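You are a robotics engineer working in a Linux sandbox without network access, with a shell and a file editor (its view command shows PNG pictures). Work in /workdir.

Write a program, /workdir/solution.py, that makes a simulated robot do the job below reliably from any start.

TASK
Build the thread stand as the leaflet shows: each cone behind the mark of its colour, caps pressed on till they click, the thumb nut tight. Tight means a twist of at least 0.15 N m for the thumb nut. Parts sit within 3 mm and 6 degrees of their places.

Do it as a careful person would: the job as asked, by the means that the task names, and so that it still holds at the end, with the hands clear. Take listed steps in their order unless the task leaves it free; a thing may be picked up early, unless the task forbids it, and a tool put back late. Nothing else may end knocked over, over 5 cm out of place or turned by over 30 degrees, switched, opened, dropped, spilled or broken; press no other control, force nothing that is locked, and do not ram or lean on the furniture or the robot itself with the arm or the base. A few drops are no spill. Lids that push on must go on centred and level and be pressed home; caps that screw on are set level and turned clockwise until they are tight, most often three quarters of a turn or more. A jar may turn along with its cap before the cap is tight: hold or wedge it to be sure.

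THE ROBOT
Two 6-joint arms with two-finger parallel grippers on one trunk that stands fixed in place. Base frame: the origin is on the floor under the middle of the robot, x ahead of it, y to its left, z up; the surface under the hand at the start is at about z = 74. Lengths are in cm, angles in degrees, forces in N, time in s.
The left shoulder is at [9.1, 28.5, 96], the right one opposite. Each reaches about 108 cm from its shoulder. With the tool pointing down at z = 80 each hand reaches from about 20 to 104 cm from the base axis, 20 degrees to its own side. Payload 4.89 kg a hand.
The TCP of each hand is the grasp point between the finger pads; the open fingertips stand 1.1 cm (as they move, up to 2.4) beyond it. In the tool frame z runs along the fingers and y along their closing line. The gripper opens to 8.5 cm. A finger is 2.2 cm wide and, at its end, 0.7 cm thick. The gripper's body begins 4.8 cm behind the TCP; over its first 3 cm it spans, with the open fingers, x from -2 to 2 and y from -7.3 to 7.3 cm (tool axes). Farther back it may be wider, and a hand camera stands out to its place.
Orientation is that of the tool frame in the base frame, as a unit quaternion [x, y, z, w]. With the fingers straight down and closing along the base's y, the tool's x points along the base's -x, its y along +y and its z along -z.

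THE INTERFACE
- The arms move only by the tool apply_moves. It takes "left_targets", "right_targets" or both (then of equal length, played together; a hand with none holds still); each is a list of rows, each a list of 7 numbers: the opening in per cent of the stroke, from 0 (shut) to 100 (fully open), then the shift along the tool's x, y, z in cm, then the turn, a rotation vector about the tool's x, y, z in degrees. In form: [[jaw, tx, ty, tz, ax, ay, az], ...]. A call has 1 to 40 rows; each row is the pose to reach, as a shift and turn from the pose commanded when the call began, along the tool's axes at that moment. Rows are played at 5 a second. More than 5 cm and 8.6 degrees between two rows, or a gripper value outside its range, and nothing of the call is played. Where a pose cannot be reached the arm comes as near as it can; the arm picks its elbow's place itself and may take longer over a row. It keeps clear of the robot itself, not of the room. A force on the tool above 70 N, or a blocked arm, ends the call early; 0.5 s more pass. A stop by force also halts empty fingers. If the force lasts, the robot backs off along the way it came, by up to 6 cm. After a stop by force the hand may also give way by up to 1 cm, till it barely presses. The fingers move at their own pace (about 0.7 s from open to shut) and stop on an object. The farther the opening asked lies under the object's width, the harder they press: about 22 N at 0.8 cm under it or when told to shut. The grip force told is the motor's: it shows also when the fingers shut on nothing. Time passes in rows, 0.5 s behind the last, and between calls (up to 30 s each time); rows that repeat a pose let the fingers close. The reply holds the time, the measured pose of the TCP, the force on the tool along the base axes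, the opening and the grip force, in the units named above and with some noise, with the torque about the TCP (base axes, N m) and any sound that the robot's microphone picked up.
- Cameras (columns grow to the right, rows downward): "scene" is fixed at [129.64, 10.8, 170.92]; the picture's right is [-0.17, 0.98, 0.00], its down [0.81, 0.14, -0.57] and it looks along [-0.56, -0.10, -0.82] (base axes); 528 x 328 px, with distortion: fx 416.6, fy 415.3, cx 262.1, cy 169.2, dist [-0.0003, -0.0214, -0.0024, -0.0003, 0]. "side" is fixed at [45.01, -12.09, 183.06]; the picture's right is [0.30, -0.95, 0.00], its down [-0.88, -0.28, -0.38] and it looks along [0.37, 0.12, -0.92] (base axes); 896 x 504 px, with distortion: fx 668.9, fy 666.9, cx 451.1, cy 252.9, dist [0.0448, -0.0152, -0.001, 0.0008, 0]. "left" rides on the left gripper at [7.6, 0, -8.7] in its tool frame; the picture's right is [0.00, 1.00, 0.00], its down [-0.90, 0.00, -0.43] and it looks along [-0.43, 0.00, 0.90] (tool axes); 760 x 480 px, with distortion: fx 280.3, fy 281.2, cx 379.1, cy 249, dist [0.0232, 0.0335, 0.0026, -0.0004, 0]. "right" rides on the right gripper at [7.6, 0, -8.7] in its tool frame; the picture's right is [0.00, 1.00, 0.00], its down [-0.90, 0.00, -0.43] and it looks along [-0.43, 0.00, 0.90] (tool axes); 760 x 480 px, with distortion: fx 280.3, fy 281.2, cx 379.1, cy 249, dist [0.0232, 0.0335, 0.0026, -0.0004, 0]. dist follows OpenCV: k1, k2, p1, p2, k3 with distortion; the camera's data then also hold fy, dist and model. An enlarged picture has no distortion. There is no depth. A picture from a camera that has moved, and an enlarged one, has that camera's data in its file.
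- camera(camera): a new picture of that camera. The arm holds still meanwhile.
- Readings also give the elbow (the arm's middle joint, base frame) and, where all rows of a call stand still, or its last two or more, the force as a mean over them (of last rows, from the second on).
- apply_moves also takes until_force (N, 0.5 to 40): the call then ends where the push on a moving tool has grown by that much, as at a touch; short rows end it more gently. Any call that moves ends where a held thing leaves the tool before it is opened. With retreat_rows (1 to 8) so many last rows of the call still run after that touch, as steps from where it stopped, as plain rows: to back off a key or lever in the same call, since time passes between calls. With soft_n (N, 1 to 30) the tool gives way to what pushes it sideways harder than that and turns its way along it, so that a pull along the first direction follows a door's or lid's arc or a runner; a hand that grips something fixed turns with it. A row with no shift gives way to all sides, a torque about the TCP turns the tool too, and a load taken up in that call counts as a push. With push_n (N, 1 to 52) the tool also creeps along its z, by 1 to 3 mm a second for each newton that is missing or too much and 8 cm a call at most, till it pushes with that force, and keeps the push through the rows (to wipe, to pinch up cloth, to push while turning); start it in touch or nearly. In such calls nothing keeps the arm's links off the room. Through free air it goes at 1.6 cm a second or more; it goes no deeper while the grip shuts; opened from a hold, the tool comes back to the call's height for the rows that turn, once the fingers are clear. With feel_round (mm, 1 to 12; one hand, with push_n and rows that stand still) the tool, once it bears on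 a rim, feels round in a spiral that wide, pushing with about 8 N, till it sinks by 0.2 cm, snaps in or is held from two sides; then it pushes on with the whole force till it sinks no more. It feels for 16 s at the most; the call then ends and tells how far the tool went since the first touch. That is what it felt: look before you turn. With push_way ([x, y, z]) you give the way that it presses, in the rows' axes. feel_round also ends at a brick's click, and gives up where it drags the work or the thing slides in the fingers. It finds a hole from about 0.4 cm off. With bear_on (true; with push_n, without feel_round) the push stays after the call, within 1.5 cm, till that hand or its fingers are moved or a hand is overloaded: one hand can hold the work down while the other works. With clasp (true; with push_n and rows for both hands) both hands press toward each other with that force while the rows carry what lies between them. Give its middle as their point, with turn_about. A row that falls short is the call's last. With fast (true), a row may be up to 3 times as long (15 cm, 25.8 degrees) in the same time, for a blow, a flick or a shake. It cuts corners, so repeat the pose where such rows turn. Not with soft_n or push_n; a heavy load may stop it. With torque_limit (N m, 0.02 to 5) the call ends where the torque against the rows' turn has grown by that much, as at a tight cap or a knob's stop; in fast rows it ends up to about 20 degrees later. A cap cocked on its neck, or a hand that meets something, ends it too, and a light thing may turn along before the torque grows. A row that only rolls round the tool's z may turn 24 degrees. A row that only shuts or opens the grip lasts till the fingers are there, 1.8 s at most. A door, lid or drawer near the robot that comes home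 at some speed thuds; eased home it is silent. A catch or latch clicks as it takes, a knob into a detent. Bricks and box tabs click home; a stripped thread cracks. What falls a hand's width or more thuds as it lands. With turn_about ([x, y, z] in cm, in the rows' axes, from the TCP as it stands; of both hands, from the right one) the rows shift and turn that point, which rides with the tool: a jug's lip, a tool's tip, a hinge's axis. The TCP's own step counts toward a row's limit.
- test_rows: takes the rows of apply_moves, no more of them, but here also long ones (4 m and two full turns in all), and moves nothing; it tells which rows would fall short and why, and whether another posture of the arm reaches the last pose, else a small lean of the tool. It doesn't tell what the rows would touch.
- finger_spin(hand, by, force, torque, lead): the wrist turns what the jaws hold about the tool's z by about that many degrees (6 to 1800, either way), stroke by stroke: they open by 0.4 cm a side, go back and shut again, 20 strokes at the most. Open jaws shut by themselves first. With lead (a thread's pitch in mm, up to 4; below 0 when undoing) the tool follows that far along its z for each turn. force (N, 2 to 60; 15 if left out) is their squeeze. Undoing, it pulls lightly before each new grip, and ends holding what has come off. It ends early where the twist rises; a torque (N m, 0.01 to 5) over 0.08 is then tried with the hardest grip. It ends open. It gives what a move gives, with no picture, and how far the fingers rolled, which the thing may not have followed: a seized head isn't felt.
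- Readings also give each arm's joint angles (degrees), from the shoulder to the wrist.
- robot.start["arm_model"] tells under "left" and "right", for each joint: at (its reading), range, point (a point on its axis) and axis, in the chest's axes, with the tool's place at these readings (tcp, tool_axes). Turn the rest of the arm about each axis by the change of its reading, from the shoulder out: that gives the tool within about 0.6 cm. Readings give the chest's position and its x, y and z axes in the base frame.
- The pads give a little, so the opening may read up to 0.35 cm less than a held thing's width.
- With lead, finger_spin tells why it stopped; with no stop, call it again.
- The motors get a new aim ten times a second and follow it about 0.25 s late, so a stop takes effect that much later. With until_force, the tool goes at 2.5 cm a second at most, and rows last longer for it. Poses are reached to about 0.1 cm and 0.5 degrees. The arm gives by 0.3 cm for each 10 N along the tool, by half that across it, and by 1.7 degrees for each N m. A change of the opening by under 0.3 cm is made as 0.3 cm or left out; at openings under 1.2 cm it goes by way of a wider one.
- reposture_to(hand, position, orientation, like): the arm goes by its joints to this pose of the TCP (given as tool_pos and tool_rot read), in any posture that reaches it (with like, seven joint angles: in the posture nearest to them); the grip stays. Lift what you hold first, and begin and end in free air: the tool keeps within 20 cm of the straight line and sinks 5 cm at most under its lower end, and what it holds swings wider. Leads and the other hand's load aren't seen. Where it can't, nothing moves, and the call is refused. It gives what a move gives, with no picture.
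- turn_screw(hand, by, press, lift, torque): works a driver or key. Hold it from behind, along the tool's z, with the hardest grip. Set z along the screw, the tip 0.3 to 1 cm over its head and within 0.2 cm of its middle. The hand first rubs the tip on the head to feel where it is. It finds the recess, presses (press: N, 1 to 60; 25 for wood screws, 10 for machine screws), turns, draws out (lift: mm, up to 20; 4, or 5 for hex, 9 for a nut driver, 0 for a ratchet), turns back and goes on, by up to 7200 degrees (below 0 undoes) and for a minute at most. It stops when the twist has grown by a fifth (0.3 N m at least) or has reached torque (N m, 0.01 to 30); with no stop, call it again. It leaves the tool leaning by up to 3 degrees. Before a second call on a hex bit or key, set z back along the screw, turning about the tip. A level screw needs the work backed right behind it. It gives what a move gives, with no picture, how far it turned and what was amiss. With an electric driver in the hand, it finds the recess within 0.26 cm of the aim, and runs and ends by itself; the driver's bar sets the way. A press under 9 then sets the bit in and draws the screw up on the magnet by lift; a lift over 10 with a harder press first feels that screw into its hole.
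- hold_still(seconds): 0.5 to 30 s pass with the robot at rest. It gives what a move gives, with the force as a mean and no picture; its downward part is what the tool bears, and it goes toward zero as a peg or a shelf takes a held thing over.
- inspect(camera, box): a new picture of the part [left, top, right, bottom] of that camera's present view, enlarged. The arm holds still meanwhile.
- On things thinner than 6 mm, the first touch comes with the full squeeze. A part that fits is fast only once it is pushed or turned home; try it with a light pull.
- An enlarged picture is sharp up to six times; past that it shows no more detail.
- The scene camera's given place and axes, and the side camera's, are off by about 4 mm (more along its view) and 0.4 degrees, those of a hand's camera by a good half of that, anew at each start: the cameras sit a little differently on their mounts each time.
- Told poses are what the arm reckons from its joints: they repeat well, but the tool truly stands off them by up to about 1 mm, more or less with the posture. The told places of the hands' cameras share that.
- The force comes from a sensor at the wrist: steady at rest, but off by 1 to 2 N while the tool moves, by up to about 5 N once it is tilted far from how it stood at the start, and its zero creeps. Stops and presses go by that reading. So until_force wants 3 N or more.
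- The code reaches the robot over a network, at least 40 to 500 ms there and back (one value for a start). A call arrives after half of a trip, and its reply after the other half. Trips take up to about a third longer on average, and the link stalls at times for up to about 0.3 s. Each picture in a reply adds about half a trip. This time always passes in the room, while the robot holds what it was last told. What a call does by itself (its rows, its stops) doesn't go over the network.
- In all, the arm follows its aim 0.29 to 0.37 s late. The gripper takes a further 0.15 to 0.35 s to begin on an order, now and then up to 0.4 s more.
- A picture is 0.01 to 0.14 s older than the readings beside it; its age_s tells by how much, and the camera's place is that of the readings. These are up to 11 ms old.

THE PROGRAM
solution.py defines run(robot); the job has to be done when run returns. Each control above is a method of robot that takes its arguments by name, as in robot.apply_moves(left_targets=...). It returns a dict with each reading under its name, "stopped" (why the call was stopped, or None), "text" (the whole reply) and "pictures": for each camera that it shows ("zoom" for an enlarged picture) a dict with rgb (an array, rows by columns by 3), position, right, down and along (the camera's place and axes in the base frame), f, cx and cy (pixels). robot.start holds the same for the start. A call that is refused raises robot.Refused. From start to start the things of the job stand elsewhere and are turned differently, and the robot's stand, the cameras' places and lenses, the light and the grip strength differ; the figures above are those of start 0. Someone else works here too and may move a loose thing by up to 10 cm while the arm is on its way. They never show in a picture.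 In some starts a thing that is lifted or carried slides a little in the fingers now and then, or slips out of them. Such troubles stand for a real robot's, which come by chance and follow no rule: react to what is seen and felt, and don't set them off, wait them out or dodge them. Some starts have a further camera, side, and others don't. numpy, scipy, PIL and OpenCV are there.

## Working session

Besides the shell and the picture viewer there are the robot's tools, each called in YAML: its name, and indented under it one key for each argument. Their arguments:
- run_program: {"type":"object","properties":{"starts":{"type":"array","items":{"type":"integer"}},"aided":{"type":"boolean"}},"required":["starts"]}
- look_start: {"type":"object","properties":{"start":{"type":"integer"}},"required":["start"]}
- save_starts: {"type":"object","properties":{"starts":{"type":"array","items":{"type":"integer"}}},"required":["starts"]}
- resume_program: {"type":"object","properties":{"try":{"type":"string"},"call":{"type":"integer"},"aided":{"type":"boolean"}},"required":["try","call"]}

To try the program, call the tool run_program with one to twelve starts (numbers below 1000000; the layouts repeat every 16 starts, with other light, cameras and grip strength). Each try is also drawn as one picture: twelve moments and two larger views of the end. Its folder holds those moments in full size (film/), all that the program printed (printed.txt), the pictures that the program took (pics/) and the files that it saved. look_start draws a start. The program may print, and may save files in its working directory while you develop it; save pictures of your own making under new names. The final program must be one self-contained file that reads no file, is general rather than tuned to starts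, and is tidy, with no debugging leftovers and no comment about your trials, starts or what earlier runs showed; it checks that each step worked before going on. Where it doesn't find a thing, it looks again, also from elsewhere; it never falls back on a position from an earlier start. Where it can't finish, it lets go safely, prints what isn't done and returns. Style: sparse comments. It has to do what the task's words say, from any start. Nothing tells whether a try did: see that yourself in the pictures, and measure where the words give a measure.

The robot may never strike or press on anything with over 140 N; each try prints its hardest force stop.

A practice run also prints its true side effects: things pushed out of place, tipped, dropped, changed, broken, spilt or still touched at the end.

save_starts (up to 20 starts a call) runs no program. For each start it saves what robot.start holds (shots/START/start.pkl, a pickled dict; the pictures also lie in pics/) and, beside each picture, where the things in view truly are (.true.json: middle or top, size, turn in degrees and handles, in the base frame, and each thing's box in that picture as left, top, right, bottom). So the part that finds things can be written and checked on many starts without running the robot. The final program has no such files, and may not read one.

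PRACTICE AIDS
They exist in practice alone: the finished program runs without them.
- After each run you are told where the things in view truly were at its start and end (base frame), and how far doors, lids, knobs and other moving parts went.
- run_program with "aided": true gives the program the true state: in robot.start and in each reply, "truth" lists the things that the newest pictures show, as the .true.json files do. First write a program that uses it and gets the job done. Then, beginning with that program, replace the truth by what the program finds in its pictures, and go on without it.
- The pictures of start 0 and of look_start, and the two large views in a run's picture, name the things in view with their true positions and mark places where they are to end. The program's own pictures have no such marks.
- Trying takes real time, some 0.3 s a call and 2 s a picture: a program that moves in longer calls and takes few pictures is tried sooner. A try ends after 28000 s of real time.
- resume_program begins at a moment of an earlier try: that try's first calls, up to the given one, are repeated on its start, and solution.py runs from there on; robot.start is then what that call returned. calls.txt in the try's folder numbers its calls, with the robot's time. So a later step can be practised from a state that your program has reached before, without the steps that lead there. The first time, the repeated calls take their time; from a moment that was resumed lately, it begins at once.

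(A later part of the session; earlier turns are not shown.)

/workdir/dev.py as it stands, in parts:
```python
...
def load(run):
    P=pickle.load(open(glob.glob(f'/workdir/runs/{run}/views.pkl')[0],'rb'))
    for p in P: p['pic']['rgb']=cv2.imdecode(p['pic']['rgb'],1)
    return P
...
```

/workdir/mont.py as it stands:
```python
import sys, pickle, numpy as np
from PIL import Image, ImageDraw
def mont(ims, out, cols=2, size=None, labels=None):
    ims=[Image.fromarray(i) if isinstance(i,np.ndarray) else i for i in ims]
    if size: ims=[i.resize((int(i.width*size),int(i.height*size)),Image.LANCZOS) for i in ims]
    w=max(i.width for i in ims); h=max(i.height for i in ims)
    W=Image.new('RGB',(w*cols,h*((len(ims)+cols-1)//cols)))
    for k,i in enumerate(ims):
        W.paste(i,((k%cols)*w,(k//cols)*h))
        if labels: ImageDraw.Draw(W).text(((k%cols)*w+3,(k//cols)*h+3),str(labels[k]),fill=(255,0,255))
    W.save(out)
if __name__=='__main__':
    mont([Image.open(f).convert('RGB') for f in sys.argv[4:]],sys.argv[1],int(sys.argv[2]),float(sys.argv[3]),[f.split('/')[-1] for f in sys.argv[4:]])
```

```bash
cd /workdir && sed -n 1010,1400p solution.py
```

```text
        top = part.origin + SHAPES[part.kind].height * UP
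        return (room(np.linspace(top, view.eye, 60), self.fixed_columns()).min() == 0
                or self.ground(part.origin) == DECK)

    def on_table(self, point):
        """Whether a point is on the table and clear of the leaflet, whose drawings look like parts."""
        x, y, _ = self.off_stand(point)
        leaflet = x > 7.5 and abs(y) < 15.5 or x > 9.0 and abs(y) < 25.0
        return point[0] > TABLE_FRONT and abs(y) < 62.0 and not leaflet

    def notice(self, arm, view, middle, half):
        """Brings the list of loose parts up to date from a picture; the grey holders tell the camera's colour cast."""
        seen = [part for part in find_parts(view, middle[:2] - half, middle[:2] + half)
                if self.on_table(part.origin) and not self.behind_stand(view, part)]
        greys = [view.colour(part.origin + ring(0.8, 3.0)[:, :3]) for part in seen if part.kind == "holder"]
        if greys and not arm.cast.any():
            arm.cast = np.log(np.mean(greys, 0) + 20.0)
        self.loose = seen + [part for part in self.loose
                             if not any(apart(part.origin, new.origin) < 2.0 for new in seen)
                             and not (np.all(np.abs(part.origin - middle)[:2] < np.array(half) - 0.5)
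                                      and self.in_sight(arm, view, part))]

    def scan(self, arm, middle, half=(11.5, 11.5), turn=15.0):
        self.notice(arm, self.overlook(arm, middle, half, turn), middle, half)

    def locate_stand(self):
        for arm, y in ((self.right, -6.0), (self.left, 8.0), (self.right, -20.0)):
            middle = np.array([84.0, y, DECK])
            view = self.overlook(arm, middle, (14.0, 26.0))
            origin, yaw, quality = find_level(view, STAND, DECK, middle - [16, 34, 0],
                                              middle + [24, 34, 0], np.arange(-20.0, 20.5))
            marks = [origin + yawed(yaw) @ [-3.75, place, 0.0] + ring(0.3)[:, :3] for place in PIN_PLACES]
            colours = [colour_name(view.colour(mark)) for mark in marks]
            # Glare may wash out one mark; once the colours are known, a fallen part may hide a mark or two.
            missing = [name for name in HUES if name not in colours]
            if len(missing) == 1:
                colours = [colour or missing[0] for colour in colours]
            known = self.colours and sum(new == old for new, old in zip(colours, self.colours)) >= 2
            if quality > 0.45 and (known or not self.colours and set(colours) == set(HUES)):
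                self.origin, self.yaw, self.colours = origin, yaw, self.colours or colours
                return
        raise GiveUp("the stand with its four marks was not found")

    def check_stand(self, arm):
        """Makes sure, by the rear of its deck, that nobody has moved the stand."""
        shifts = grid((11.0, 0.2), (11.0, 0.2), (0, 1))
        scores = edge_scores(arm.look(), REAR, self.origin + shifts, yawed(self.yaw), 1.5)
        distance = np.linalg.norm(shifts, axis=1)
        if scores[distance > 1.0].max() > (1.15 + 0.1 * self.retries) * scores[distance < 0.5].max():
            raise Setback("the stand has been moved")

    def survey(self, turn=15.0):
        for arm in (self.right, self.left):
            self.scan(arm, self.on_stand(-9.0, 33.0 * arm.outward, FLOOR), (17.0, 19.0), turn)


class Rescuer(Bench):
    """Finds round parts that have fallen or cannot be taken in the usual way, and stands them at free places."""

    def seek(self, kind, colour, near, dismissed):
        """Looks for one more part of a kind than is known, the nearest places first."""
        known, radius = self.loose + self.stacked() + dismissed, SHAPES[kind].radius
        marks = [self.on_stand(-3.8, y, DECK - 0.1) + grid((0.7, 0.7), (2.1, 2.1), (0.3, 0.3)) @ yawed(-self.yaw)
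                 for y in PIN_PLACES]
        on_pins = [Part(kind, self.on_stand(0, y, SEATS[kind] + 0.3), colour=colour)
                   for y in PIN_PLACES if kind != "nut"]
        tiles = [self.on_stand(x, y, FLOOR) for x in (-15.0, 1.0) for y in (-32.0, 0.0, 32.0)]

        def look(middle, half, aside):
            arm = self.left if self.off_stand(middle)[1] > 10.0 else self.right
            view = self.overlook(arm, middle, half, aside=aside)
            mask = tinted(view, colour or kind, arm.cast) & ~view.covered(marks)
            for part in known:
                if part.kind != "cup" or part in self.loose:
                    mask &= ~silhouette(view, part)
            return arm, (view, mask)

        def fits(picture, spot, ground):
            return [fit_tumbled(*picture, part) for part in likely_poses(picture[0], kind, colour, spot, ground)]

        for middle in [near] + sorted(tiles, key=lambda tile: apart(tile, near)):
            arm, wide = look(middle, (12.0, 18.0), 0.0)
            spots = [spot for spot in tinted_spots(*wide, radius, middle - [14, 22, 0], middle + [14, 22, 0])
                     if self.on_table(spot) and not arm.hides(wide[0].eye, spot)]
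            finds = [max(fits(wide, spot, self.ground(spot) + 0.3), key=lambda fit: fit[0]) for spot in spots[:10]]
            finds += [fit_tumbled(*wide, part) for part in on_pins]
            for _, mark, part in sorted(finds, key=lambda fit: -fit[1])[:3]:
                if mark > 0.35 and all(np.linalg.norm(part.middle() - other.middle()) > 1.0 for other in known):
                    _, close = look(part.middle(), (5.0, 5.0), 10.0)
                    _, again, part = max(fits(close, part.middle(), part.bottom()) + [fit_tumbled(*close, part)],
                                         key=lambda fit: fit[0] + fit_tumbled(*wide, fit[2])[0])
                    borne = part.bottom() < DECK + 1.0 or room(part.middle(), self.columns()) < radius + 0.5
                    if borne and again > 0.3 and mark + again > 0.85:
                        return self.grounded(part, close[0].eye)
        return None

    def grounded(self, part, eye):
        """Shifts a part along the line of sight till it rests on the ground, if it nearly does."""
        ray, gap = part.middle() - eye, self.ground(part.middle()) + 0.3 - part.bottom()
        return Part(part.kind, part.origin + ray * gap / ray[2], part.axes, part.colour) if abs(gap) < 1.2 else part

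    def high(self, pose):
        return at(pose[0], self.safe_height + 8.0), pose[1]

    def ease(self, arm, pose, gap, spot):
        """A mark for a pose in which the hand works at a spot; None if it is out of reach or too tight."""
        _, closing, fingers = pose[1].T
        sideways = np.cross(fingers, unit(pose[0] - arm.root))[2]
        if (fingers[2] > -0.1 or abs(closing[2]) > 0.37 or abs(sideways) > 0.85
                or not (arm.reaches(*pose) and arm.reaches(*self.high(pose)))):
            return None
        balls = hand_balls(gap)
        balls[:, :3] = pose[0] + balls[:, :3] @ pose[1].T
        centres, radii = np.hsplit(np.vstack([balls, arm.wrist_balls(*pose)]), [3])
        rims = TABLE + np.clip(0.4 * (np.hypot(*(centres - spot)[:, :2].T) - 4.5), 0.0, 2.0)
        above = centres[:, 2] + 0.3 - np.maximum(self.ground(centres), rims)
        beside = room(centres, [column for column in self.columns() if apart(column, spot) > 1.0])
        clearance = np.min(np.minimum(above, beside) - radii[:, 0])
        mark = min(clearance, 0.8) + 0.03 * min(arm.posture(*pose)[1], 10.0) - 2.0 * abs(closing[2])
        return mark if clearance > 0.05 else None

    def regrasp(self, part, gap, tried):
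        """Plans how to take a part and lay it down as upright as can be: (arm, turn, lean, place, tool axes there)."""
        shape, grips = SHAPES[part.kind], {}
        for arm, lean, turn in itertools.product(self.arms, range(-170, 181, 10), range(0, 360, 10)):
            pose = grasp(part, turn, lean)
            mark = self.ease(arm, pose, gap, part.middle())
            if mark is not None and all(np.trace(axes.T @ pose[1]) < 2.8 for axes in tried):
                held = Part(part.kind, (part.origin - pose[0]) @ pose[1], pose[1].T @ part.axes)
                grips.setdefault((arm, lean), []).append((mark, turn, held))
        spots = sorted(self.vacated, key=lambda spot: -room(spot, self.columns()))[:6]
        for tilt in [*np.arange(0.0, shape.tipping - 5.0, 10.0), 95.0, 180.0]:
            plans = []
            for (arm, lean), options in grips.items():
                mark, turn, held = max(options, key=lambda option: option[0])
                for spot, heading in itertools.product(spots, range(0, 360, 15)):
                    axes = attitude(heading, lean - np.sign(lean) * tilt)
                    ease = self.ease(arm, laying(held, spot, axes), gap, spot)
                    if ease is not None and room(spot, self.columns()) > shape.radius + 1.0:
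                        toward = (axes @ held.axes[:, 2]) @ unit(arm.root - spot) if tilt > 90.0 else 0.0
                        plans.append((2.0 * mark + ease + toward - 0.003 * abs(lean - 40), arm, turn, lean, spot, axes))
            if plans:
                return max(plans, key=lambda plan: plan[0])[1:]
        return None

    def stand_up(self, part, tried):
        """Takes a part as it lies and sets it down elsewhere; gives its likely place then, or None if no grip suits."""
        shape = SHAPES[part.kind]
        gap = max(shape.opening, 2 * shape.radius + 1.1)
        plan = self.regrasp(part, gap, tried)
        if not plan:
            return None
        arm, turn, lean, spot, axes = plan
        self.call(arm)
        arm.opening = gap
        pose, hover = grasp(part, turn, lean), shape.depth(part.axes) + 2.0
        tried.append(pose[1])
        arm.move(self.high(pose))
        if arm.probe(raised(pose, hover)[0] - arm.pos, 4.0):
            return part.middle()
        view = arm.look(part.middle(), max(shape.radius, shape.height / 2) + 2.0)
        _, mark, seen = fit_tumbled(view, tinted(view, part.colour or part.kind, arm.cast), part)
        if mark > 0.25 and np.linalg.norm(seen.middle() - part.middle()) < 1.5:
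            part, pose = seen, grasp(seen, turn, lean)
            if not (arm.reaches(*pose) and arm.reaches(*self.high(pose))):
                return self.stand_up(part, tried) if len(tried) < 3 else part.middle()
        way = unit(UP - pose[1][2, 1] * pose[1][:, 1])
        arm.settle(np.zeros(3), pose[0] + hover * way, pose[1], 0.1)
        arm.probe(pose[0] - arm.pos, 4.0)
        if arm.pos[2] > pose[0][2] + 1.2 or not arm.take(part, 2 * shape.radius):
            return part.middle()
        tried.clear()
        pose = laying(arm.held, spot, axes)
        arm.move(self.high((arm.pos, arm.axes)), pace=2.0)
        arm.move(self.high(pose), pace=3.0)
        arm.probe(raised(pose, -0.8)[0] - arm.pos, 3.0)
        if arm.pos[2] > pose[0][2] + 2.0:
            raise Setback(f"there is no room to set the {part.kind} down")
        arm.held = None
        arm.grip(gap + 0.6)
        arm.move(self.high((arm.pos, arm.axes)), pace=2.0)
        return spot

    def make_room(self, part):
        """Moves a standing part away from the side of a fallen one."""
        others = sorted(self.loose, key=lambda other: apart(other.origin, part.middle()))
        for other in [other for other in others if apart(other.origin, part.middle()) < 11.0]:
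            self.loose = [item for item in others if item is not other] + [part]
            spot = self.stand_up(other, [])
            self.loose[-1] = other
            if spot is not None:
                other.origin = at(spot, other.origin[2])
                return
        raise Setback(f"there is no way to grip the {part.kind} as it lies")

    def retrieve(self, kind, colour, near, stuck=False):
        """Gets one more part of a kind to stand upright and free; one that is stuck is moved in any case."""
        tried, dismissed = [], []
        for _ in range(8):
            part = self.seek(kind, colour, near, dismissed)
            if part is None:
                break
            if (not stuck and part.axes[2, 2] > 0.99 and part.bottom() < FLOOR + 0.6
                    and any(self.approach(arm, kind, at(part.origin, FLOOR)) for arm in self.arms)):
                self.loose.append(Part(kind, at(part.origin, FLOOR), colour=colour))
                return
            near, stuck = self.stand_up(part, tried), False
            if near is None:
                self.make_room(part)
                near = part.middle()
            if len(tried) >= 3:
                tried, dismissed = [], dismissed + [part]
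        raise Setback(f"no {kind} could be found and stood up")


class Builder(Rescuer):
    def choose(self, kind, colour, seat):
        """The part to fetch, the arm for it and its heading, and the arm that can set the part in its seat."""
        placers = {arm: self.approach(arm, kind, seat) for arm in self.arms}
        options = []
        for part, picker, placer in itertools.product(self.loose, self.arms, self.arms):
            if part.kind == kind and part.colour == colour and placers[placer]:
                pick = self.approach(picker, kind, part.origin)
                if pick:
                    side = picker.outward * (part.origin[1] + seat[1] - 2 * self.origin[1])
                    options.append((pick[0] + placers[placer][0] + 0.05 * side + 10.0 * (picker is placer),
                                    part, picker, pick[1], placer))
        return max(options, key=lambda option: option[0])[1:] if options else None

    def fetch(self, kind, colour, seat):
        """Gets a part into a hand that can set it in its seat, and gives that arm."""
        looked, surveyed, misses = [], False, 0
        for _ in range(14):
            choice = self.choose(kind, colour, seat)
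            if not choice and not surveyed:
                surveyed = True
                self.survey(35.0)
                continue
            if not choice or misses == 2:
                alike = [part for part in self.loose if (part.kind, part.colour) == (kind, colour)]
                stuck = [choice[0]] if choice else alike[:1]
                self.loose = [part for part in self.loose if part not in stuck]
                self.retrieve(kind, colour, stuck[0].origin if stuck else seat, bool(stuck or misses))
                misses = 0
                continue
            part, picker, heading, placer = choice
            if not any(arm is picker and apart(spot, part.origin) < 3.0 for arm, spot in looked):
                self.scan(picker, part.origin)
                looked.append((picker, part.origin))
            elif not self.pick(picker, part, heading):
                looked, misses = [], misses + 1
            elif picker is placer:
                return picker
            else:
                self.hand_over(picker, placer)
        raise Setback(f"no {kind} could be picked up")

    def pick(self, arm, part, heading):
        shape = SHAPES[part.kind]
        pose = gripping(part.origin + shape.grip_height * UP, heading, shape.width)
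        arm.opening = shape.opening
        arm.move(raised(pose, self.safe_height - part.origin[2]))
        if arm.probe(raised(pose, shape.height + 1.5 - shape.grip_height)[0] - arm.pos, 4.0):
            return False
        view = arm.look_at(part.kind, part.origin, 1.5)
        seen = [new for new in find_parts(view, part.origin - 4.5, part.origin + 4.5)
                if (new.kind, new.colour) == (part.kind, part.colour) and apart(new.origin, part.origin) < 1.5]
        if not seen or collar_up(view, seen[0]):
            self.loose.remove(part)
            self.scan(arm, part.origin)
            return False
        part.origin, _ = fit_part(view, part.kind, seen[0].origin, (0.2, 0.2, 0.3))
        part.origin[2] = np.clip(part.origin[2], TABLE, FLOOR)
        spot = part.origin + shape.grip_height * UP
        arm.settle(corner(shape.width), at(spot, part.origin[2] + shape.height + 1.0), pose[1], 0.08)
        if arm.probe(spot - arm.point(corner(shape.width)), 4.0) or not arm.take(part):
            return False
        self.loose.remove(part)
        self.vacated.append(part.origin)
        self.rise(arm)
        return True

    def release(self, arm):
        opening = GRIPS[arm.held.kind].opening
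        arm.held = None
        arm.grip(opening)
        self.rise(arm)

    def upright(self, arm, heading):
        """Tool axes with this heading that make the held part stand upright."""
        axis = arm.held.axes[:, 2]
        return attitude(heading, np.degrees(np.arctan2(axis[0], -axis[2])))

    def carry(self, arm, goal, axes):
        """Takes the held part, at a safe height and not across the pins, till its origin is over a goal."""
        self.rise(arm)
        way = [goal]
        start, end = self.off_stand(arm.point(arm.held.origin)), self.off_stand(goal)
        if arm.held.kind in SHAPES and abs(start[1] - end[1]) > 8.0:
            way[:0] = [self.on_stand(LANE, y, 0.0) for y in np.clip([start[1], end[1]], -19.0, 19.0)
                       if abs(end[1]) < 19.0 or start[1] * end[1] < 0]
        bearings = np.array([arm.posture(point, axes)[0] for point in way])
        turns = [yawed(turn) @ axes for turn in bearings - bearings[-1]]
        height = max(goal[2], self.safe_height)
        arm.move(*[(at(point, height) - turn @ arm.held.origin, turn) for point, turn in zip(way, turns)], pace=3.0)
        if not arm.holds():
            raise Setback("a part slipped out of the fingers")

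    def set_down(self, arm, spot):
        held = arm.held
        self.carry(arm, spot, self.upright(arm, self.approach(arm, held.kind, spot)[1]))
        arm.probe(spot - 0.6 * UP - arm.point(held.origin), 3.0)
        self.loose.append(Part(held.kind, spot, colour=held.colour))
        self.release(arm)

    def hand_over(self, arm, other):
        """Sets the held part down at a free place that the other arm reaches."""
        kind, options = arm.held.kind, []
        for spot in self.vacated:
            ways = [self.approach(a, kind, spot) for a in (arm, other)]
            if all(ways) and room(spot, self.columns()) > 4.5:
                options.append((ways[0][0] + ways[1][0], spot))
        if not options:
            raise Setback(f"there is no free place to hand over a {kind}")
        self.set_down(arm, max(options, key=lambda option: option[0])[1])

    def sight(self, arm, top, heading, back, finder, attempt):
        """Looks past the held part at the pin or stud that it goes on; gives its top, or None if that isn't seen."""
        self.carry(arm, top - (back + 0.4 * (attempt % 3)) * yawed(heading)[:, 0], self.upright(arm, heading))
        origin, axes = arm.point(arm.held.origin), arm.axes @ arm.held.axes
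        outline = placed(GRIPS[arm.held.kind].outline(origin, axes, arm.point(arm.lens["position"])), origin, axes)
        view = arm.look(np.vstack([top + ring(1.2)[:, :3], outline[:, :3]]), 0.7)
        held, share = fit_held(view, arm, MARGINS[attempt % 2])
        seen, found = finder(view, top)
        if found < 0.65 or apart(seen, top) > 0.3:
            self.check_stand(arm)
        if share < 0.25 or found < 0.25 + 0.25 * min(apart(seen, top), 1.0):
            return None
        arm.held = held
        return seen

    def enter(self, arm, sight, mouth, heading, depth):
        """Aims the held part by sight and pushes it on lightly, till it has gone some way past the mouth."""
        taken = arm.held
        for attempt, shift in enumerate(((0, 0), (0, 0), (0.12, 0), (-0.12, 0), (0, 0.12), (0, -0.12))):
            arm.held = taken
            seen = sight(attempt)
            if seen is not None:
                aim = seen + yawed(heading) @ at(shift, 0.0)
                arm.settle(arm.held.origin, aim + 0.6 * UP, self.upright(arm, heading))
                arm.heard = ""
                arm.probe(-(depth + 0.85) * UP, 9.0 if depth > 0.5 else 5.0, 0.25)
                if arm.level() < mouth[2] - depth:
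                    return aim
        raise Setback(f"the {arm.held.kind} did not go on")

    def lower(self, arm, seat, within):
        """Slides the held part down to its seat; tells whether it got there."""
        for force in (5.0, 9.0, 14.0):
            arm.probe(seat - 0.4 * UP - arm.point(arm.held.origin), force)
            if arm.level() < seat[2] + within:
                return True
            if not arm.holds():
                break
        return False

    def press_home(self, arm):
        """Pushes the held cap down, easing any sideways load, till it clicks."""
        rest, pushed = arm.force, np.zeros(3)
        for _ in range(12):
            load = arm.force - rest
            if "snap" in arm.heard or load[2] > 52.0:
                break
            step = at(np.clip(0.012 * load[:2], -0.1, 0.1), -0.45)
            if arm.nudge(step):
                return "snap" in arm.heard
            pushed += step
        arm.nudge(-pushed * np.clip((arm.force - rest)[2] / 15.0 / max(-pushed[2], 0.1), 0.0, 1.0))
        return "snap" in arm.heard

    def thread_on(self, kind, index):
        shape, seat = SHAPES[kind], self.on_stand(0, PIN_PLACES[index], SEATS[kind])
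        colour = self.colours[index] if kind == "cone" else None
        arm = self.fetch(kind, colour, seat)
        heading = self.approach(arm, kind, seat)[1]
        top, back = at(seat, PIN_TOP), 1.3 * shape.radius + 0.7 + 0.2 * shape.height
        sight = functools.partial(self.sight, arm, top, heading, back, find_pin)
        seat = at(self.enter(arm, sight, top, heading, 0.55), seat[2])
        felt = self.lower(arm, seat, 0.7 if kind == "cap" else 0.4)
        if kind == "cap":
            felt = self.press_home(arm)
```

```bash
cd /workdir && sed -n 1400,1669p solution.py; cat wb5.py; cat reg.py; cat d331.py
```

```text
            felt = self.press_home(arm)
        self.release(arm)
        # Seen from above, the height is less sure than it is by touch.
        within = 1.3 if felt else 0.3 if kind == "cap" else 0.55
        if not (sits(arm.look_at(kind, seat), kind, seat, within)
                or sits(self.overlook(arm, seat, (5.0, 5.0)), kind, seat, within)):
            self.fallen.append((kind, colour, seat))
            raise Setback(f"the {kind} is not in its seat")
        self.stacks[index].append(kind)


class Finisher(Builder):
    def locate(self, kind, outline, level):
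        """Finds the mast or the guide where it lies; gives its origin and its turn."""
        finds = []
        for shift in ((0, 0), (-5, 0), (0, 12), (0, -12), (8, 0)):
            middle = self.on_stand(-18.0, 0.0, level) + at(shift, 0.0)
            view = self.overlook(self.right, middle, (12.0, 21.0), 10.0)
            low, high = middle - [20, 28, 0], middle + [20, 28, 0]
            finds += [find_level(view, outline, level + lift, low, high, range(0, 360, 2))
                      for lift in ((0.0, 0.7, 1.4) if kind in self.homes else (0.0,))]
            origin, yaw, quality = max(finds, key=lambda find: find[2])
            if quality > 0.65:
                break
        if quality < 0.55:
            raise Setback(f"the {kind} was not found")
        return origin, yaw

    def tidy(self, kind, outline, level, spots):
        """Locates the mast or the guide; if it is no longer where it was first seen, lays it back there first."""
        grip = GRIPS[kind]
        origin, yaw = self.locate(kind, outline, level)
        home, home_yaw = self.homes.setdefault(kind, (origin, yaw))
        if apart(origin, home) < 0.8 and abs(wrap(yaw - home_yaw)) < 4.0:
            return origin, yaw
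        plans = []
        ranked = [((index + 1 - self.retries) % len(spots), spot) for index, spot in enumerate(spots)]
        leans = (-45, -30, -15, 15, 30, 45)
        for arm, (rank, spot), turn, lean in itertools.product(self.arms, ranked, (0.0, 180.0), leans):
            places = [(start + yawed(heading) @ spot, heading + turn)
                      for start, heading in ((origin, yaw), (home, home_yaw))]
            poses = [gripping(*place, grip.width, lean) for place in places]
            marks = [self.ease(arm, pose, grip.opening, place[0]) for pose, place in zip(poses, places)]
            if None not in marks:
                plans.append((sum(marks) - 0.3 * rank - 0.004 * abs(lean - 30), arm, spot, turn, lean, poses[1]))
        if plans:
            _, arm, spot, turn, lean, pose = max(plans, key=lambda plan: plan[0])
            self.pick_lying(arm, Part(kind, origin), yaw, spot, turn, lean)
            arm.convey(at(arm.pos, CLEAR + 4.0), arm.axes)
            arm.convey(at(pose[0], arm.pos[2]), pose[1])
            arm.probe(raised(pose, -0.3)[0] - arm.pos, 3.0)
            self.release(arm)
        return self.locate(kind, outline, level)

    def best_grip(self, leans, poses):
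        """The arm and the lean with the most reach to spare in all the poses that go with a lean."""
        def spare(option):
            arm, lean = option
            return min(min(arm.posture(*pose)[1], 4.0 + arm.posture(*pose)[2]) for pose in poses(lean))

        return max(itertools.product(self.arms, leans), key=spare)

    def pick_lying(self, arm, part, yaw, spot, turn, lean):
        """Grips a lying part at a spot in its own frame, with the heading turned against its x axis."""
        grip, outline = GRIPS[part.kind], MAST if part.kind == "mast" else GUIDE_MIDDLE
        self.call(arm)
        arm.opening = grip.opening
        pose = gripping(part.origin + yawed(yaw) @ spot, yaw + turn, grip.width, lean)
        arm.move((arm.pos, pose[1]), raised(pose, 8.0))
        if arm.probe(raised(pose, 4.0)[0] - arm.pos, 4.0):
            raise Setback("something is in the way of the hand")
        view = arm.look(placed(outline, part.origin, yawed(yaw))[:, :3], 2.0)
        origin, yaw, found = find_near(view, outline, part.origin, yaw, ((3.0, 0.1), (3.0, 0.1), (0, 1)),
                                       (0.2, 0.2, 0.1, 1.0))
        if found < 0.5 or apart(origin, part.origin) > 1.5:
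            raise Setback(f"the {part.kind} is no longer in its place")
        goal = origin + yawed(yaw) @ spot
        arm.settle(corner(grip.width, lean), goal + 2.0 * UP, attitude(yaw + turn, lean))
        arm.probe(goal - arm.point(corner(grip.width, lean)), 4.0)
        if (arm.point(corner(grip.width, lean))[2] > goal[2] + 0.7
                or not arm.take(Part(part.kind, origin, yawed(yaw) @ part.axes))):
            raise Setback(f"the {part.kind} could not be gripped")
        arm.move((arm.pos + 3.0 * UP, arm.axes), pace=1.0)

    def sight_socket(self, arm, socket, attempt):
        """Looks along the held mast at the socket; gives the socket's mouth, or None if that isn't seen."""
        hover = (2.5, 4.5, 3.5)[attempt % 3]
        arm.held = slid_mast(arm.look(), arm)
        self.rise(arm, SOCKET_TOP + 1.0)
        axes = self.upright(arm, 180.0 + self.yaw)
        if arm.follow((socket + hover * UP - axes @ arm.held.origin, axes), pace=0.5, until_force=6.0):
            raise Setback("something is in the way of the mast")
        held, share = fit_held(arm.look(), arm, MARGINS[attempt % 2])
        if share < 0.5:
            return None
        arm.held = held
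        view = arm.look([socket, socket + (hover + 2.5) * UP], 1.5)
        arm.held, _ = fit_held(view, arm)
        socket, _, quality = find_level(view, SOCKET, SOCKET_TOP, socket - 3.0, socket + 3.0, [self.yaw], 0.04)
        return socket if quality > 0.45 else None

    def fit_mast(self):
        origin, yaw = self.tidy("mast", MAST, FLOOR + 0.6, [at((x, 0.0), -0.45) for x in (13.0, 6.5, 15.0, 4.5, 10.0)])
        socket = self.on_stand(SOCKET_BEHIND, 0.0, SOCKET_TOP)
        spot = np.array([(12.8, 15.0)[self.retries // 2 % 2], 0.0, -0.45])
        arm, lean = self.best_grip([45.0], lambda lean: (
            gripping(origin + yawed(yaw) @ spot + 8.0 * UP, yaw + 180.0, 1.2, lean),
            gripping(at(socket, CLEAR + spot[0]), self.yaw + 180.0, 1.2, lean - 90.0)))
        mast = Part("mast", origin, np.array([[0.0, 0, 1], [0, -1, 0], [1, 0, 0]]))
        self.pick_lying(arm, mast, yaw, spot, 180.0, lean)
        arm.convey(at(arm.pos, CLEAR + spot[0]), arm.axes)
        axes = self.upright(arm, 180.0 + self.yaw)
        arm.convey(self.on_stand(-12.0, 0.0, CLEAR + 1.0) - axes @ arm.held.origin, axes)
        self.carry(arm, socket, axes)
        mouth = self.enter(arm, functools.partial(self.sight_socket, arm, socket), socket, 180.0 + self.yaw, 0.7)
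        if not self.lower(arm, at(mouth, SEATS["mast"]), 0.4):
            arm.held = slid_mast(arm.look(), arm)
            if arm.level() > SEATS["mast"] + 1.2:
                raise Setback("the mast sticks in its socket")
        arm.held = None
        arm.grip(3.0)
        arm.move((arm.pos - 7.0 * arm.axes[:, 2], arm.axes), pace=2.0)
        self.uprights.append((SOCKET_BEHIND, 0.0, 0.9, STUD_TOP))
        self.safe_height = STUD_TOP + 2.0

    def fit_guide(self):
        top, spot = self.on_stand(SOCKET_BEHIND, 0.0, STUD_TOP), 0.25 * UP
        origin, yaw = self.tidy("guide", GUIDE, FLOOR, [spot])
        arm, lean = self.best_grip(np.arange(24.0, 41.0, 2.0), lambda lean: (
            gripping(origin + 8.0 * UP, yaw, 2.2, lean), gripping(top + 2.0 * UP, self.yaw, 2.2, lean)))
        bearing = arm.posture(*gripping(top, self.yaw, 2.2, lean))[0]
        heading = bearing + arm.outward * max(arm.outward * (self.yaw - bearing), 0.0)
        while arm.posture(*gripping(top, heading, 2.2, lean))[2] < 1.5:
            heading += 0.5 * arm.outward
        self.pick_lying(arm, Part("guide", origin), yaw, spot, 0.0, lean)
        self.vacated.append(origin - 3.0 * yawed(yaw)[:, 0])
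        arm.convey(arm.pos + 5.0 * UP, arm.axes)
        axes = self.upright(arm, heading + 4.0 * arm.outward)
        arm.convey(self.on_stand(-20.0, 0.0, self.safe_height) - axes @ arm.held.origin, axes)
        sight = functools.partial(self.sight, arm, top, heading, 2.8, functools.partial(find_stud, TENON, self.yaw))
        mouth = self.enter(arm, sight, top, heading, 1.75)
        if not self.lower(arm, at(mouth, SEATS["guide"]), 0.3) and arm.level() > SEATS["guide"] + 0.75:
            raise Setback("the guide sticks on the mast")
        self.release(arm)
        self.uprights += [(0.0, y, 1.0, SEATS["guide"] + 1.3) for y in np.arange(-12.5, 13.0)]

    def set_nut(self):
        seat = self.on_stand(SOCKET_BEHIND - 0.3, 0.0, SEATS["nut"])
        arm = self.fetch("nut", None, seat + 0.7 * UP)
        heading, top = self.approach(arm, "nut", seat + 0.7 * UP)[1], at(seat, STUD_TOP)
        sight = functools.partial(self.sight, arm, top, heading, 3.4, functools.partial(find_stud, CROWN, self.yaw))
        mouth = self.enter(arm, sight, top, heading, 0.3)
        self.release(arm)
        self.stud = self.off_stand(mouth)[:2]

    def tighten_nut(self):
        """Runs the nut down in strokes about the stud, the camera under the hand, as the wrist turns farthest so."""
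        shape, seat = SHAPES["nut"], self.on_stand(*self.stud, SEATS["nut"])
        spot = seat + 0.4 * UP

        def pose(heading, rise=0.0):
            return gripping(spot + rise * UP, heading, shape.width, -42.0)

        def wind(end):
            start = angles(arm.axes)[0] % 360.0
            arm.move(*[pose(heading) for heading in np.linspace(start, end, int(abs(end - start) / 7.5) + 2)[1:]])

        headings = self.yaw + np.arange(105.0, 256.0)
        ranges = {arm: [heading for heading in headings if arm.reaches(*pose(heading, 2.0))] for arm in self.arms}
        arm = max(ranges, key=lambda arm: len(ranges[arm]))
        if len(ranges[arm]) < 50:
            raise GiveUp("the nut is out of reach")
        low, high = ranges[arm][0], ranges[arm][-1]
        middle = (low + high) / 2
        self.call(arm)
        arm.opening = shape.opening
        arm.move(pose(middle, 5.0))
        if arm.probe(-5.0 * UP, 5.0):
            raise Setback("something is in the way at the nut")
        twist, turned, firm = 0.0, 0.0, 0
        for stroke in itertools.count():
            testing = twist > TIGHT / 2
            wind(middle + 20.0 if testing else high)
            rest = arm.twist(spot) if testing else None
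            arm.grip(0.0)
            if abs(arm.gap - shape.width) > 0.35:
                raise Setback("the nut is not between the fingers")
            # On a tight nut the twist swells and sinks as the pads slip over its flats.
            for turn in [5.0] * 8 if testing else [high - low - 7.0 * (stroke % 4)]:
                arm.swing(spot, -turn)
                twist, turned = arm.twist(spot), turned + turn
                if testing and twist - rest > TIGHT + 0.04:
                    break
            # The sensor's zero depends on the pose, so it is read again with the fingers open.
            arm.grip(shape.opening)
            twist -= arm.twist(spot)
            if testing and twist > TIGHT:
                firm += 1
                if firm >= 2 and sits(arm.look_at("nut", seat), "nut", seat, 0.25):
                    return
            if firm == 6 or turned > 15 * 360.0:
                raise GiveUp("the nut does not get down tight")


class Job(Finisher):
    def steps(self):
        stacking = [(f"the {kind} on pin {index + 1}", functools.partial(self.thread_on, kind, index))
                    for kind in ("cup", "holder", "cone", "cap") for index in (0, 3, 1, 2)]
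        return [("finding the parts", self.prepare), *stacking, ("the mast", self.fit_mast),
                ("the thread guide", self.fit_guide), ("the thumb nut", self.set_nut),
                ("tightening the thumb nut", self.tighten_nut)]

    def prepare(self):
        for arm in self.arms:
            arm.calibrate()
        for arm in self.arms:
            self.park(arm)
        self.locate_stand()
        self.survey()

    def put_back(self, arm):
        """Returns the held part to where it was taken, by the way that it came; failing that, sets it down here."""
        pos, axes = arm.route[0]
        with contextlib.suppress(Setback):
            self.rise(arm)
            arm.move(*(arm.route[:0:-1] or [(at(pos, arm.pos[2]), axes)]), pace=3.0)
        arm.probe((pos[2] - 0.5 - arm.pos[2]) * UP, 4.0)
        self.release(arm)

    def let_go(self):
        for arm in self.arms:
            if arm.holds():
                self.put_back(arm)
            elif arm.held and arm.held.kind in SHAPES:
                self.fallen.append((arm.held.kind, arm.held.colour, arm.point(arm.held.origin)))
            arm.held = None
            if arm.pos[2] < self.safe_height + 1.0:
                arm.grip(max(arm.opening, arm.gap + 1.2))
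            self.park(arm)

    def attempt(self, step):
        for self.retries in range(6):
            try:
                if self.retries:
                    self.let_go()
                    self.locate_stand()
                    while self.fallen:
                        self.retrieve(*self.fallen.pop())
                    self.survey()
                return step()
            except Setback as setback:
                print(f"Trying again: {setback}.")
        raise GiveUp("six attempts failed")


def run(robot):
    job = Job(robot)
    steps = job.steps()
    try:
        while steps:
            job.attempt(steps[0][1])
            steps.pop(0)
    except (GiveUp, robot.Refused) as reason:
        print(f"Stopped: {reason}. Not done: {', '.join(name for name, _ in steps)}.")
    try:
        job.let_go()
    except (Setback, robot.Refused) as reason:
        print(f"The hands are not clear: {reason}.")
    if not steps:
        print("The thread stand is built.")
from dev import *
from PIL import Image
from multiprocessing import Pool
def pic(f):
    j=json.load(open(f[:-4]+'.json')); j['rgb']=np.array(Image.open(f).convert('RGB'))
    for n in ('position','right','down','along'): j[n]=np.array(j[n])
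    return j
def m(c):
    l=np.log(np.asarray(c)); return np.array([l[1]-(l[0]+l[2])/2,l[2]-l[0],np.mean(c)])
def one(d):
    cv2.setNumThreads(1)
    F=sorted(glob.glob(d+'/pics/*_zoom.png')); rows=[]
    o=1 if d.endswith('324') else 0
    for side,c,f in (('left',F[0],F[4+o]),('right',F[1],F[3+o])):
        v=View(pic(f)); cc=np.array(v.rgb.shape[1::-1])/2
        ray=v.axes@np.r_[(cc-v.centre)/v.focal,1]; mid=v.eye+ray*(FLOOR-v.eye[2])/ray[2]
        P=find_parts(v,mid[:2]-18,mid[:2]+18)
        q=[v.colour(p.origin+ring(.8,3.,16)[:,:3]) for p in P if p.kind=='holder']
        if not q: print('no holder',d,side); continue
        cv=View(pic(c))
        # tool frame from the camera's nominal mount
        L=np.array([[0,1,0],[-0.903,0,-0.43],[-0.43,0,0.903]]).T
        axes=cv.axes@L.T; pos=cv.eye-axes@[7.6,0,-8.7]
        pads=pad_outline(STROKE); sh=grid(*[(0.8,0.08)]*3); pos=pos+sh[edge_scores(cv,pads,pos+sh,axes).argmax()]
        tip=fingertip(STROKE)
        top=np.vstack([line((1.1,s*4.7,tip-3.3),(1.1,s*4.7,tip-1.5))[:,:3] for s in (1,-1)])
        face=np.vstack([line((0,s*4.29,tip-3.),(0,s*4.29,tip-1.))[:,:3] for s in (1,-1)])
        rows.append(np.r_[int(d[-3:]),side=='left',m(np.mean(q,0)),m(cv.colour(pos+top@axes.T)),m(cv.colour(pos+face@axes.T))])
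    return rows
if __name__=='__main__':
    for k in (49,59,95,104,129,138):
        v=View(pic(glob.glob(f'runs/035_start346/pics/{k:03d}_*.png')[0])); o=at(v.eye,74.3)
        ray=v.axes@np.r_[(np.array([380,240])-v.centre)/v.focal,1]; o=v.eye+ray*(74.7-v.eye[2])/ray[2]
        f=v.colour(o+ring(1.2)[:,:3]); print(k,f,hue_and_saturation(f),f.mean()/v.colour(o+ring(3.47,-.4)[:,:3]).mean())
    R=np.array(sum(Pool(2).map(one,sorted(glob.glob('runs/03[0345]_*'))),[])); np.save('wb5.npy',R)
    np.set_printoptions(precision=2)
    for side in (0,1):
        r=R[R[:,1]==side]
        print('side',side,len(r),'holder',r[:,2:5].mean(0),r[:,2:5].std(0),r[:,2:4].min(0),r[:,2:4].max(0))
        for n,c in (('top',5),('face',8)):
            e=r[:,2:4]-r[:,c:c+2]; print('  ',n,'mean',r[:,c:c+3].mean(0),'holder-ref',e.mean(0),'sd',e.std(0),e.min(0),e.max(0))
    print(R[R[:,0]==346])
import json,glob,os,pickle,numpy as np,cv2,collections
import solution as N, final_candidate_1 as O
from multiprocessing import Pool
def job(run):
    cv2.setNumThreads(1)
    P=pickle.load(open(run+'/views.pkl','rb')); out=[]; n=0
    for k,p in enumerate(P):
        if p['who'] not in('overlook','pick'): continue
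        p['pic']['rgb']=cv2.imdecode(p['pic']['rgb'],1); v=N.View(p['pic'],p['mount'])
        c=np.array(v.rgb.shape[1::-1])/2
        ray=v.axes@np.r_[(c-v.centre)/v.focal,1]; mid=v.eye+ray*(N.FLOOR-v.eye[2])/ray[2]
        h=12 if p['who']=='overlook' else 4.5
        a,b=(M.find_parts(v,mid[:2]-h,mid[:2]+h) for M in (O,N)); n+=len(b)
        for tag,x,y in (('lost',a,b),('new',b,a)):
            out+=[(run[-3:],k,p['who'],tag,q.kind,q.origin[:2].round(1).tolist()) for q in x if not any(r.kind==q.kind and N.apart(r.origin,q.origin)<.4 for r in y)]
    return n,out
if __name__=='__main__':
    R=Pool(2).map(job,sorted(glob.glob('runs/033_*')+glob.glob('runs/030_start30[0-5]')))
    print(sum(r[0] for r in R))
    for r in R:
        for o in r[1]: print(*o)
import json,glob,sys,numpy as np,cv2
from PIL import Image
import solution as S
def view(run,k):
    f=glob.glob(f'runs/{run}/pics/{k:03d}_*.png')[0]
    j=json.load(open(f[:-4]+'.json'))
    j['rgb']=np.array(Image.open(f).convert('RGB'))
    for n in ('position','right','down','along'): j[n]=np.array(j[n])
    return S.View(j)
if __name__=='__main__':
  for k in (15,117,158,186,189,198,209,222,231,233):
    v=view('034_start331',k)
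    g=np.array([78.8,19.4,74.3])
    plan=S.Plan(v,g[:2]-3,g[:2]+3,0.1)
    sh=S.SHAPES['holder']
    votes=np.mean([plan.votes(S.ring(r,count=180),S.FLOOR-0.1+h) for r,h in sh.marks],0)
    xy=plan.cells.reshape(-1,2)[votes.argmax()]
    o,found=S.fit_part(v,'holder',S.at(xy,74.3))
    shade=lambda r,h:v.colour(o+S.ring(r,h,16)[:,:3])
    face,mid=shade(.8,3),shade(.1,3)
    print(k,xy.round(1),'vote %.2f found %.2f'%(votes.max(),found),'face',face.round(),'hole %.2f'%(mid.mean()/face.mean()),'sat %.2f'%S.hue_and_saturation(face)[1],'side %.0f ground %.0f'%(shade(1.35,1.2).mean(),shade(2.1,0).mean()),S.looks_like(v,'holder',o),[(p.kind,p.origin.round(1).tolist()) for p in S.find_parts(v,g[:2]-4,g[:2]+4)])
    m=S.tinted(v,'holder'); sil=S.silhouette(v,S.Part('holder',o)); l=v.log[sil]
    print('    tint share %.2f'%m[sil].mean(), np.percentile(l[:,1]-(l[:,0]+l[:,2])/2,[10,50,90]).round(3),np.percentile(l[:,2]-l[:,0],[10,50,90]).round(3),(np.percentile(l.mean(1),[10,50,90])-np.median(v.log.mean(2))).round(2))
```

```bash
cd /workdir && python3 - <<'P'
import numpy as np
np.set_printoptions(precision=3,suppress=True,linewidth=170)
R=np.load('wb5.npy')
print(R.shape)
print('holder  mean',R[:,2:5].mean(0),'sd',R[:,2:5].std(0),'min',R[:,2:5].min(0),'max',R[:,2:5].max(0))
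print('padface mean',R[:,8:11].mean(0),'sd',R[:,8:11].std(0),'min',R[:,8:11].min(0),'max',R[:,8:11].max(0))
e=R[:,2:4]-R[:,8:10]; print('diff',e.mean(0),e.std(0),e.min(0),e.max(0))
o=np.argsort(R[:,3]); print(R[o[:6]]); print(R[o[-6:]])
P
cat dev.py | head -40; ls runs | tail -60; ls runs/035_start346; cat lint.py | head -30; nproc
```

```text
(96, 11)
holder  mean [ -0.009  -0.041 119.954] sd [ 0.015  0.073 18.576] min [-0.045 -0.224 60.886] max [  0.029   0.14  157.456]
padface mean [ 0.008 -0.132 60.868] sd [0.019 0.086 8.831] min [-0.042 -0.314 32.362] max [ 0.056  0.066 87.196]
diff [-0.017  0.091] [0.009 0.023] [-0.035  0.04 ] [0.006 0.141]
[[346.      0.     -0.04   -0.224  89.002  -0.048  -0.327 107.448  -0.03   -0.314  51.403]
 [313.      0.     -0.012  -0.171  88.224  -0.008  -0.348  94.814   0.012  -0.289  48.244]
 [320.      0.      0.013  -0.171  98.661   0.017  -0.26  114.266   0.034  -0.278  54.117]
 [331.      0.     -0.018  -0.17   91.044  -0.003  -0.293 111.353   0.014  -0.28   48.319]
 [323.      0.      0.008  -0.169  93.585   0.007  -0.239 113.864   0.026  -0.235  54.294]
 [304.      0.     -0.014  -0.157 103.116   0.001  -0.272 120.992   0.018  -0.292  57.848]]
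[[308.      1.     -0.036   0.097 131.06   -0.034  -0.035 110.629  -0.025   0.058  50.969]
 [332.      1.     -0.007   0.099 123.715  -0.005  -0.034 129.42    0.007   0.031  70.34 ]
 [322.      0.      0.01    0.101  94.503   0.004  -0.037 129.404   0.013   0.022  58.906]
 [326.      0.     -0.002   0.105 113.537  -0.018  -0.035 125.257   0.007   0.026  62.843]
 [330.      1.     -0.031   0.12  131.923  -0.028   0.025 160.897  -0.001   0.063  67.598]
 [326.      1.     -0.006   0.14  113.594  -0.005   0.045 119.957   0.006   0.066  60.841]]
import pickle, json, glob, sys, time
import numpy as np, cv2
from scipy.spatial.transform import Rotation
from mont import mont
np.set_printoptions(precision=3,suppress=True,linewidth=200)
for f in sorted(glob.glob('/workdir/src/[0-8]*.py')): exec(compile(open(f).read(),f,'exec'))
def draw(view,outlines,img=None,gain=1.0,scale=1):
    img=np.uint8(np.clip(255*(view.rgb/255)**gain,0,255)) if img is None else img
    img=cv2.resize(img,None,fx=scale,fy=scale,interpolation=cv2.INTER_CUBIC) if scale!=1 else img.copy()
    for k,o in enumerate(outlines):
        for u,v in (view.pixels(np.atleast_2d(o)[:,:3])+.5)*scale-.5:
            if abs(u)<5000 and abs(v)<5000: cv2.circle(img,(int(round(u*16)),int(round(v*16))),16,[(255,0,255),(0,255,255),(255,0,0),(255,255,0)][k%4],-1,cv2.LINE_AA,4)
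    return img
def load(run):
    P=pickle.load(open(glob.glob(f'/workdir/runs/{run}/views.pkl')[0],'rb'))
    for p in P: p['pic']['rgb']=cv2.imdecode(p['pic']['rgb'],1)
    return P
def vw(p): return View(p['pic'],p['mount'])
def truth(s):
    t=json.load(open(f'/workdir/shots/{s%16}/pics/000_scene.true.json'))['things']
    for c in ('right','left','side'):
        for a in json.load(open(f'/workdir/shots/{s%16}/pics/000_{c}.true.json'))['things']:
            if not any(a['centre']==b['centre'] for b in t): t.append(a)
    return t
def note(*a): print(*a)
class FakeArm:
    point=Arm.point; covers=Arm.covers; local=Arm.local
    def __init__(s,p):
        s.pos,s.axes,s.gap=p['pos'],p['axes'],p['gap']; h=p['held']
        s.held=Part(h['kind'],h['origin'],h['axes'],h['colour']) if h else None
027_start212
027_start213
027_start214
027_start216
028_start217
028_start218
028_start219
029_start217
029_start218
029_start219
030_start300
030_start301
030_start302
030_start303
030_start304
030_start305
030_start306
030_start307
030_start308
030_start309
030_start310
030_start311
031_start305
032_start305
033_start312
033_start313
033_start314
033_start315
033_start316
033_start317
033_start318
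033_start319
033_start320
033_start321
033_start322
033_start323
034_start324
034_start325
034_start326
034_start327
034_start328
034_start329
034_start330
034_start331
034_start332
034_start333
034_start334
034_start335
035_start336
035_start337
035_start338
035_start339
035_start340
035_start341
035_start342
035_start343
035_start344
035_start345
035_start346
035_start347
calls.txt
film
film.png
pics
printed.txt
solution.py
import ast,re,collections
s=open('solution.py').read(); t=ast.parse(s)
names=collections.Counter(re.findall(r'[A-Za-z_]\w*',s))
for n in ast.walk(t):
    if isinstance(n,(ast.FunctionDef,ast.ClassDef)) and names[n.name]<2: print('unused def',n.name)
    if isinstance(n,ast.FunctionDef):
        st={x.id for x in ast.walk(n) if isinstance(x,ast.Name) and isinstance(x.ctx,ast.Store)}|{a.arg for a in n.args.args}
        ld={x.id for x in ast.walk(n) if isinstance(x,ast.Name) and isinstance(x.ctx,ast.Load)}
        if st-ld-{'_','self'}: print(n.name,st-ld-{'_','self'})
for n in t.body:
    if isinstance(n,ast.Assign):
        for x in n.targets:
            if names[x.id]<2: print('unused const',x.id)
at_s={x.attr for x in ast.walk(t) if isinstance(x,ast.Attribute) and isinstance(x.ctx,ast.Store)}
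at_l={x.attr for x in ast.walk(t) if isinstance(x,ast.Attribute) and isinstance(x.ctx,ast.Load)}
print('attrs',at_s-at_l)
2
```

```bash
cd /workdir && md5sum solution.py final_candidate_2.py && cat ed.py && grep -n -E 'cast|View\(' src/*.py && (test -d src_bak7 || cp -r src src_bak7) && cat runs/035_start346/printed.txt && head -40 runs/035_start346/calls.txt
```

```text
118333518c4ed53b1b0f2e9e7013eaff  solution.py
118333518c4ed53b1b0f2e9e7013eaff  final_candidate_2.py
def sub(f,a,b,n=1):
    f='/workdir/src/'+f if '/' not in f else f
    s=open(f).read(); assert a in s,(f,a); open(f,'w').write(s.replace(a,b,n))
def cut(f,a,b,new):
    f='/workdir/src/'+f if '/' not in f else f
    s=open(f).read(); i=s.index(a); j=s.index(b,i) if b else len(s); open(f,'w').write(s[:i]+new+s[j:])
src/25_tumbled.py:1:def tinted(view, name, cast):
src/25_tumbled.py:3:    red, green, blue = np.moveaxis(view.log - cast, 2, 0)
src/30_fixtures.py:64:    face = np.stack(np.broadcast_arrays(0.6, np.linspace(-0.3, 0.3, 5), heights[:, None]), -1)
src/40_arm.py:61:        self.mount, self.cast = np.zeros(6), np.zeros(3)
src/40_arm.py:245:            return View(self.robot.camera(camera=self.side)["pictures"][self.side], self.mount)
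src/40_arm.py:246:        lens = View(self.lens, self.mount)
src/40_arm.py:253:        return View(self.robot.inspect(camera=self.side, box=box)["pictures"]["zoom"], self.mount)
src/50_job.py:143:        """Brings the list of loose parts up to date from a picture; the grey holders tell the camera's colour cast."""
src/50_job.py:147:        if greys and not arm.cast.any():
src/50_job.py:148:            arm.cast = np.log(np.mean(greys, 0) + 20.0)
src/50_job.py:204:            mask = tinted(view, colour or kind, arm.cast) & ~view.covered(marks)
src/50_job.py:297:        _, mark, seen = fit_tumbled(view, tinted(view, part.colour or part.kind, arm.cast), part)
Trying again: there is no way to grip the cup as it lies.
Trying again: there is no way to grip the cup as it lies.
The thread stand is built.
1 0.1 s inspect
2 0.5 s inspect
3 5.6 s apply_moves
4 10.3 s apply_moves
5 13.8 s apply_moves
6 13.9 s inspect
7 16.7 s apply_moves
8 16.8 s inspect
9 19.5 s apply_moves
10 22.7 s apply_moves
11 22.8 s inspect
12 25.3 s apply_moves
13 25.3 s inspect
14 28.3 s apply_moves
15 33.2 s apply_moves
16 33.2 s inspect
17 35.3 s apply_moves
18 36.4 s apply_moves
19 37.5 s apply_moves
20 38.6 s apply_moves
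21 40.5 s apply_moves
22 42.1 s apply_moves
23 44.4 s apply_moves
24 47.1 s apply_moves
25 47.2 s inspect
26 49.1 s apply_moves
27 50.2 s apply_moves
28 52.3 s apply_moves
29 56.5 s apply_moves
30 58.0 s apply_moves
31 60.1 s apply_moves
32 60.2 s inspect
33 64.7 s apply_moves
34 67.0 s apply_moves
35 67.0 s inspect
36 69.6 s apply_moves
37 74.5 s apply_moves
38 74.6 s inspect
39 76.6 s apply_moves
40 78.3 s apply_moves
```

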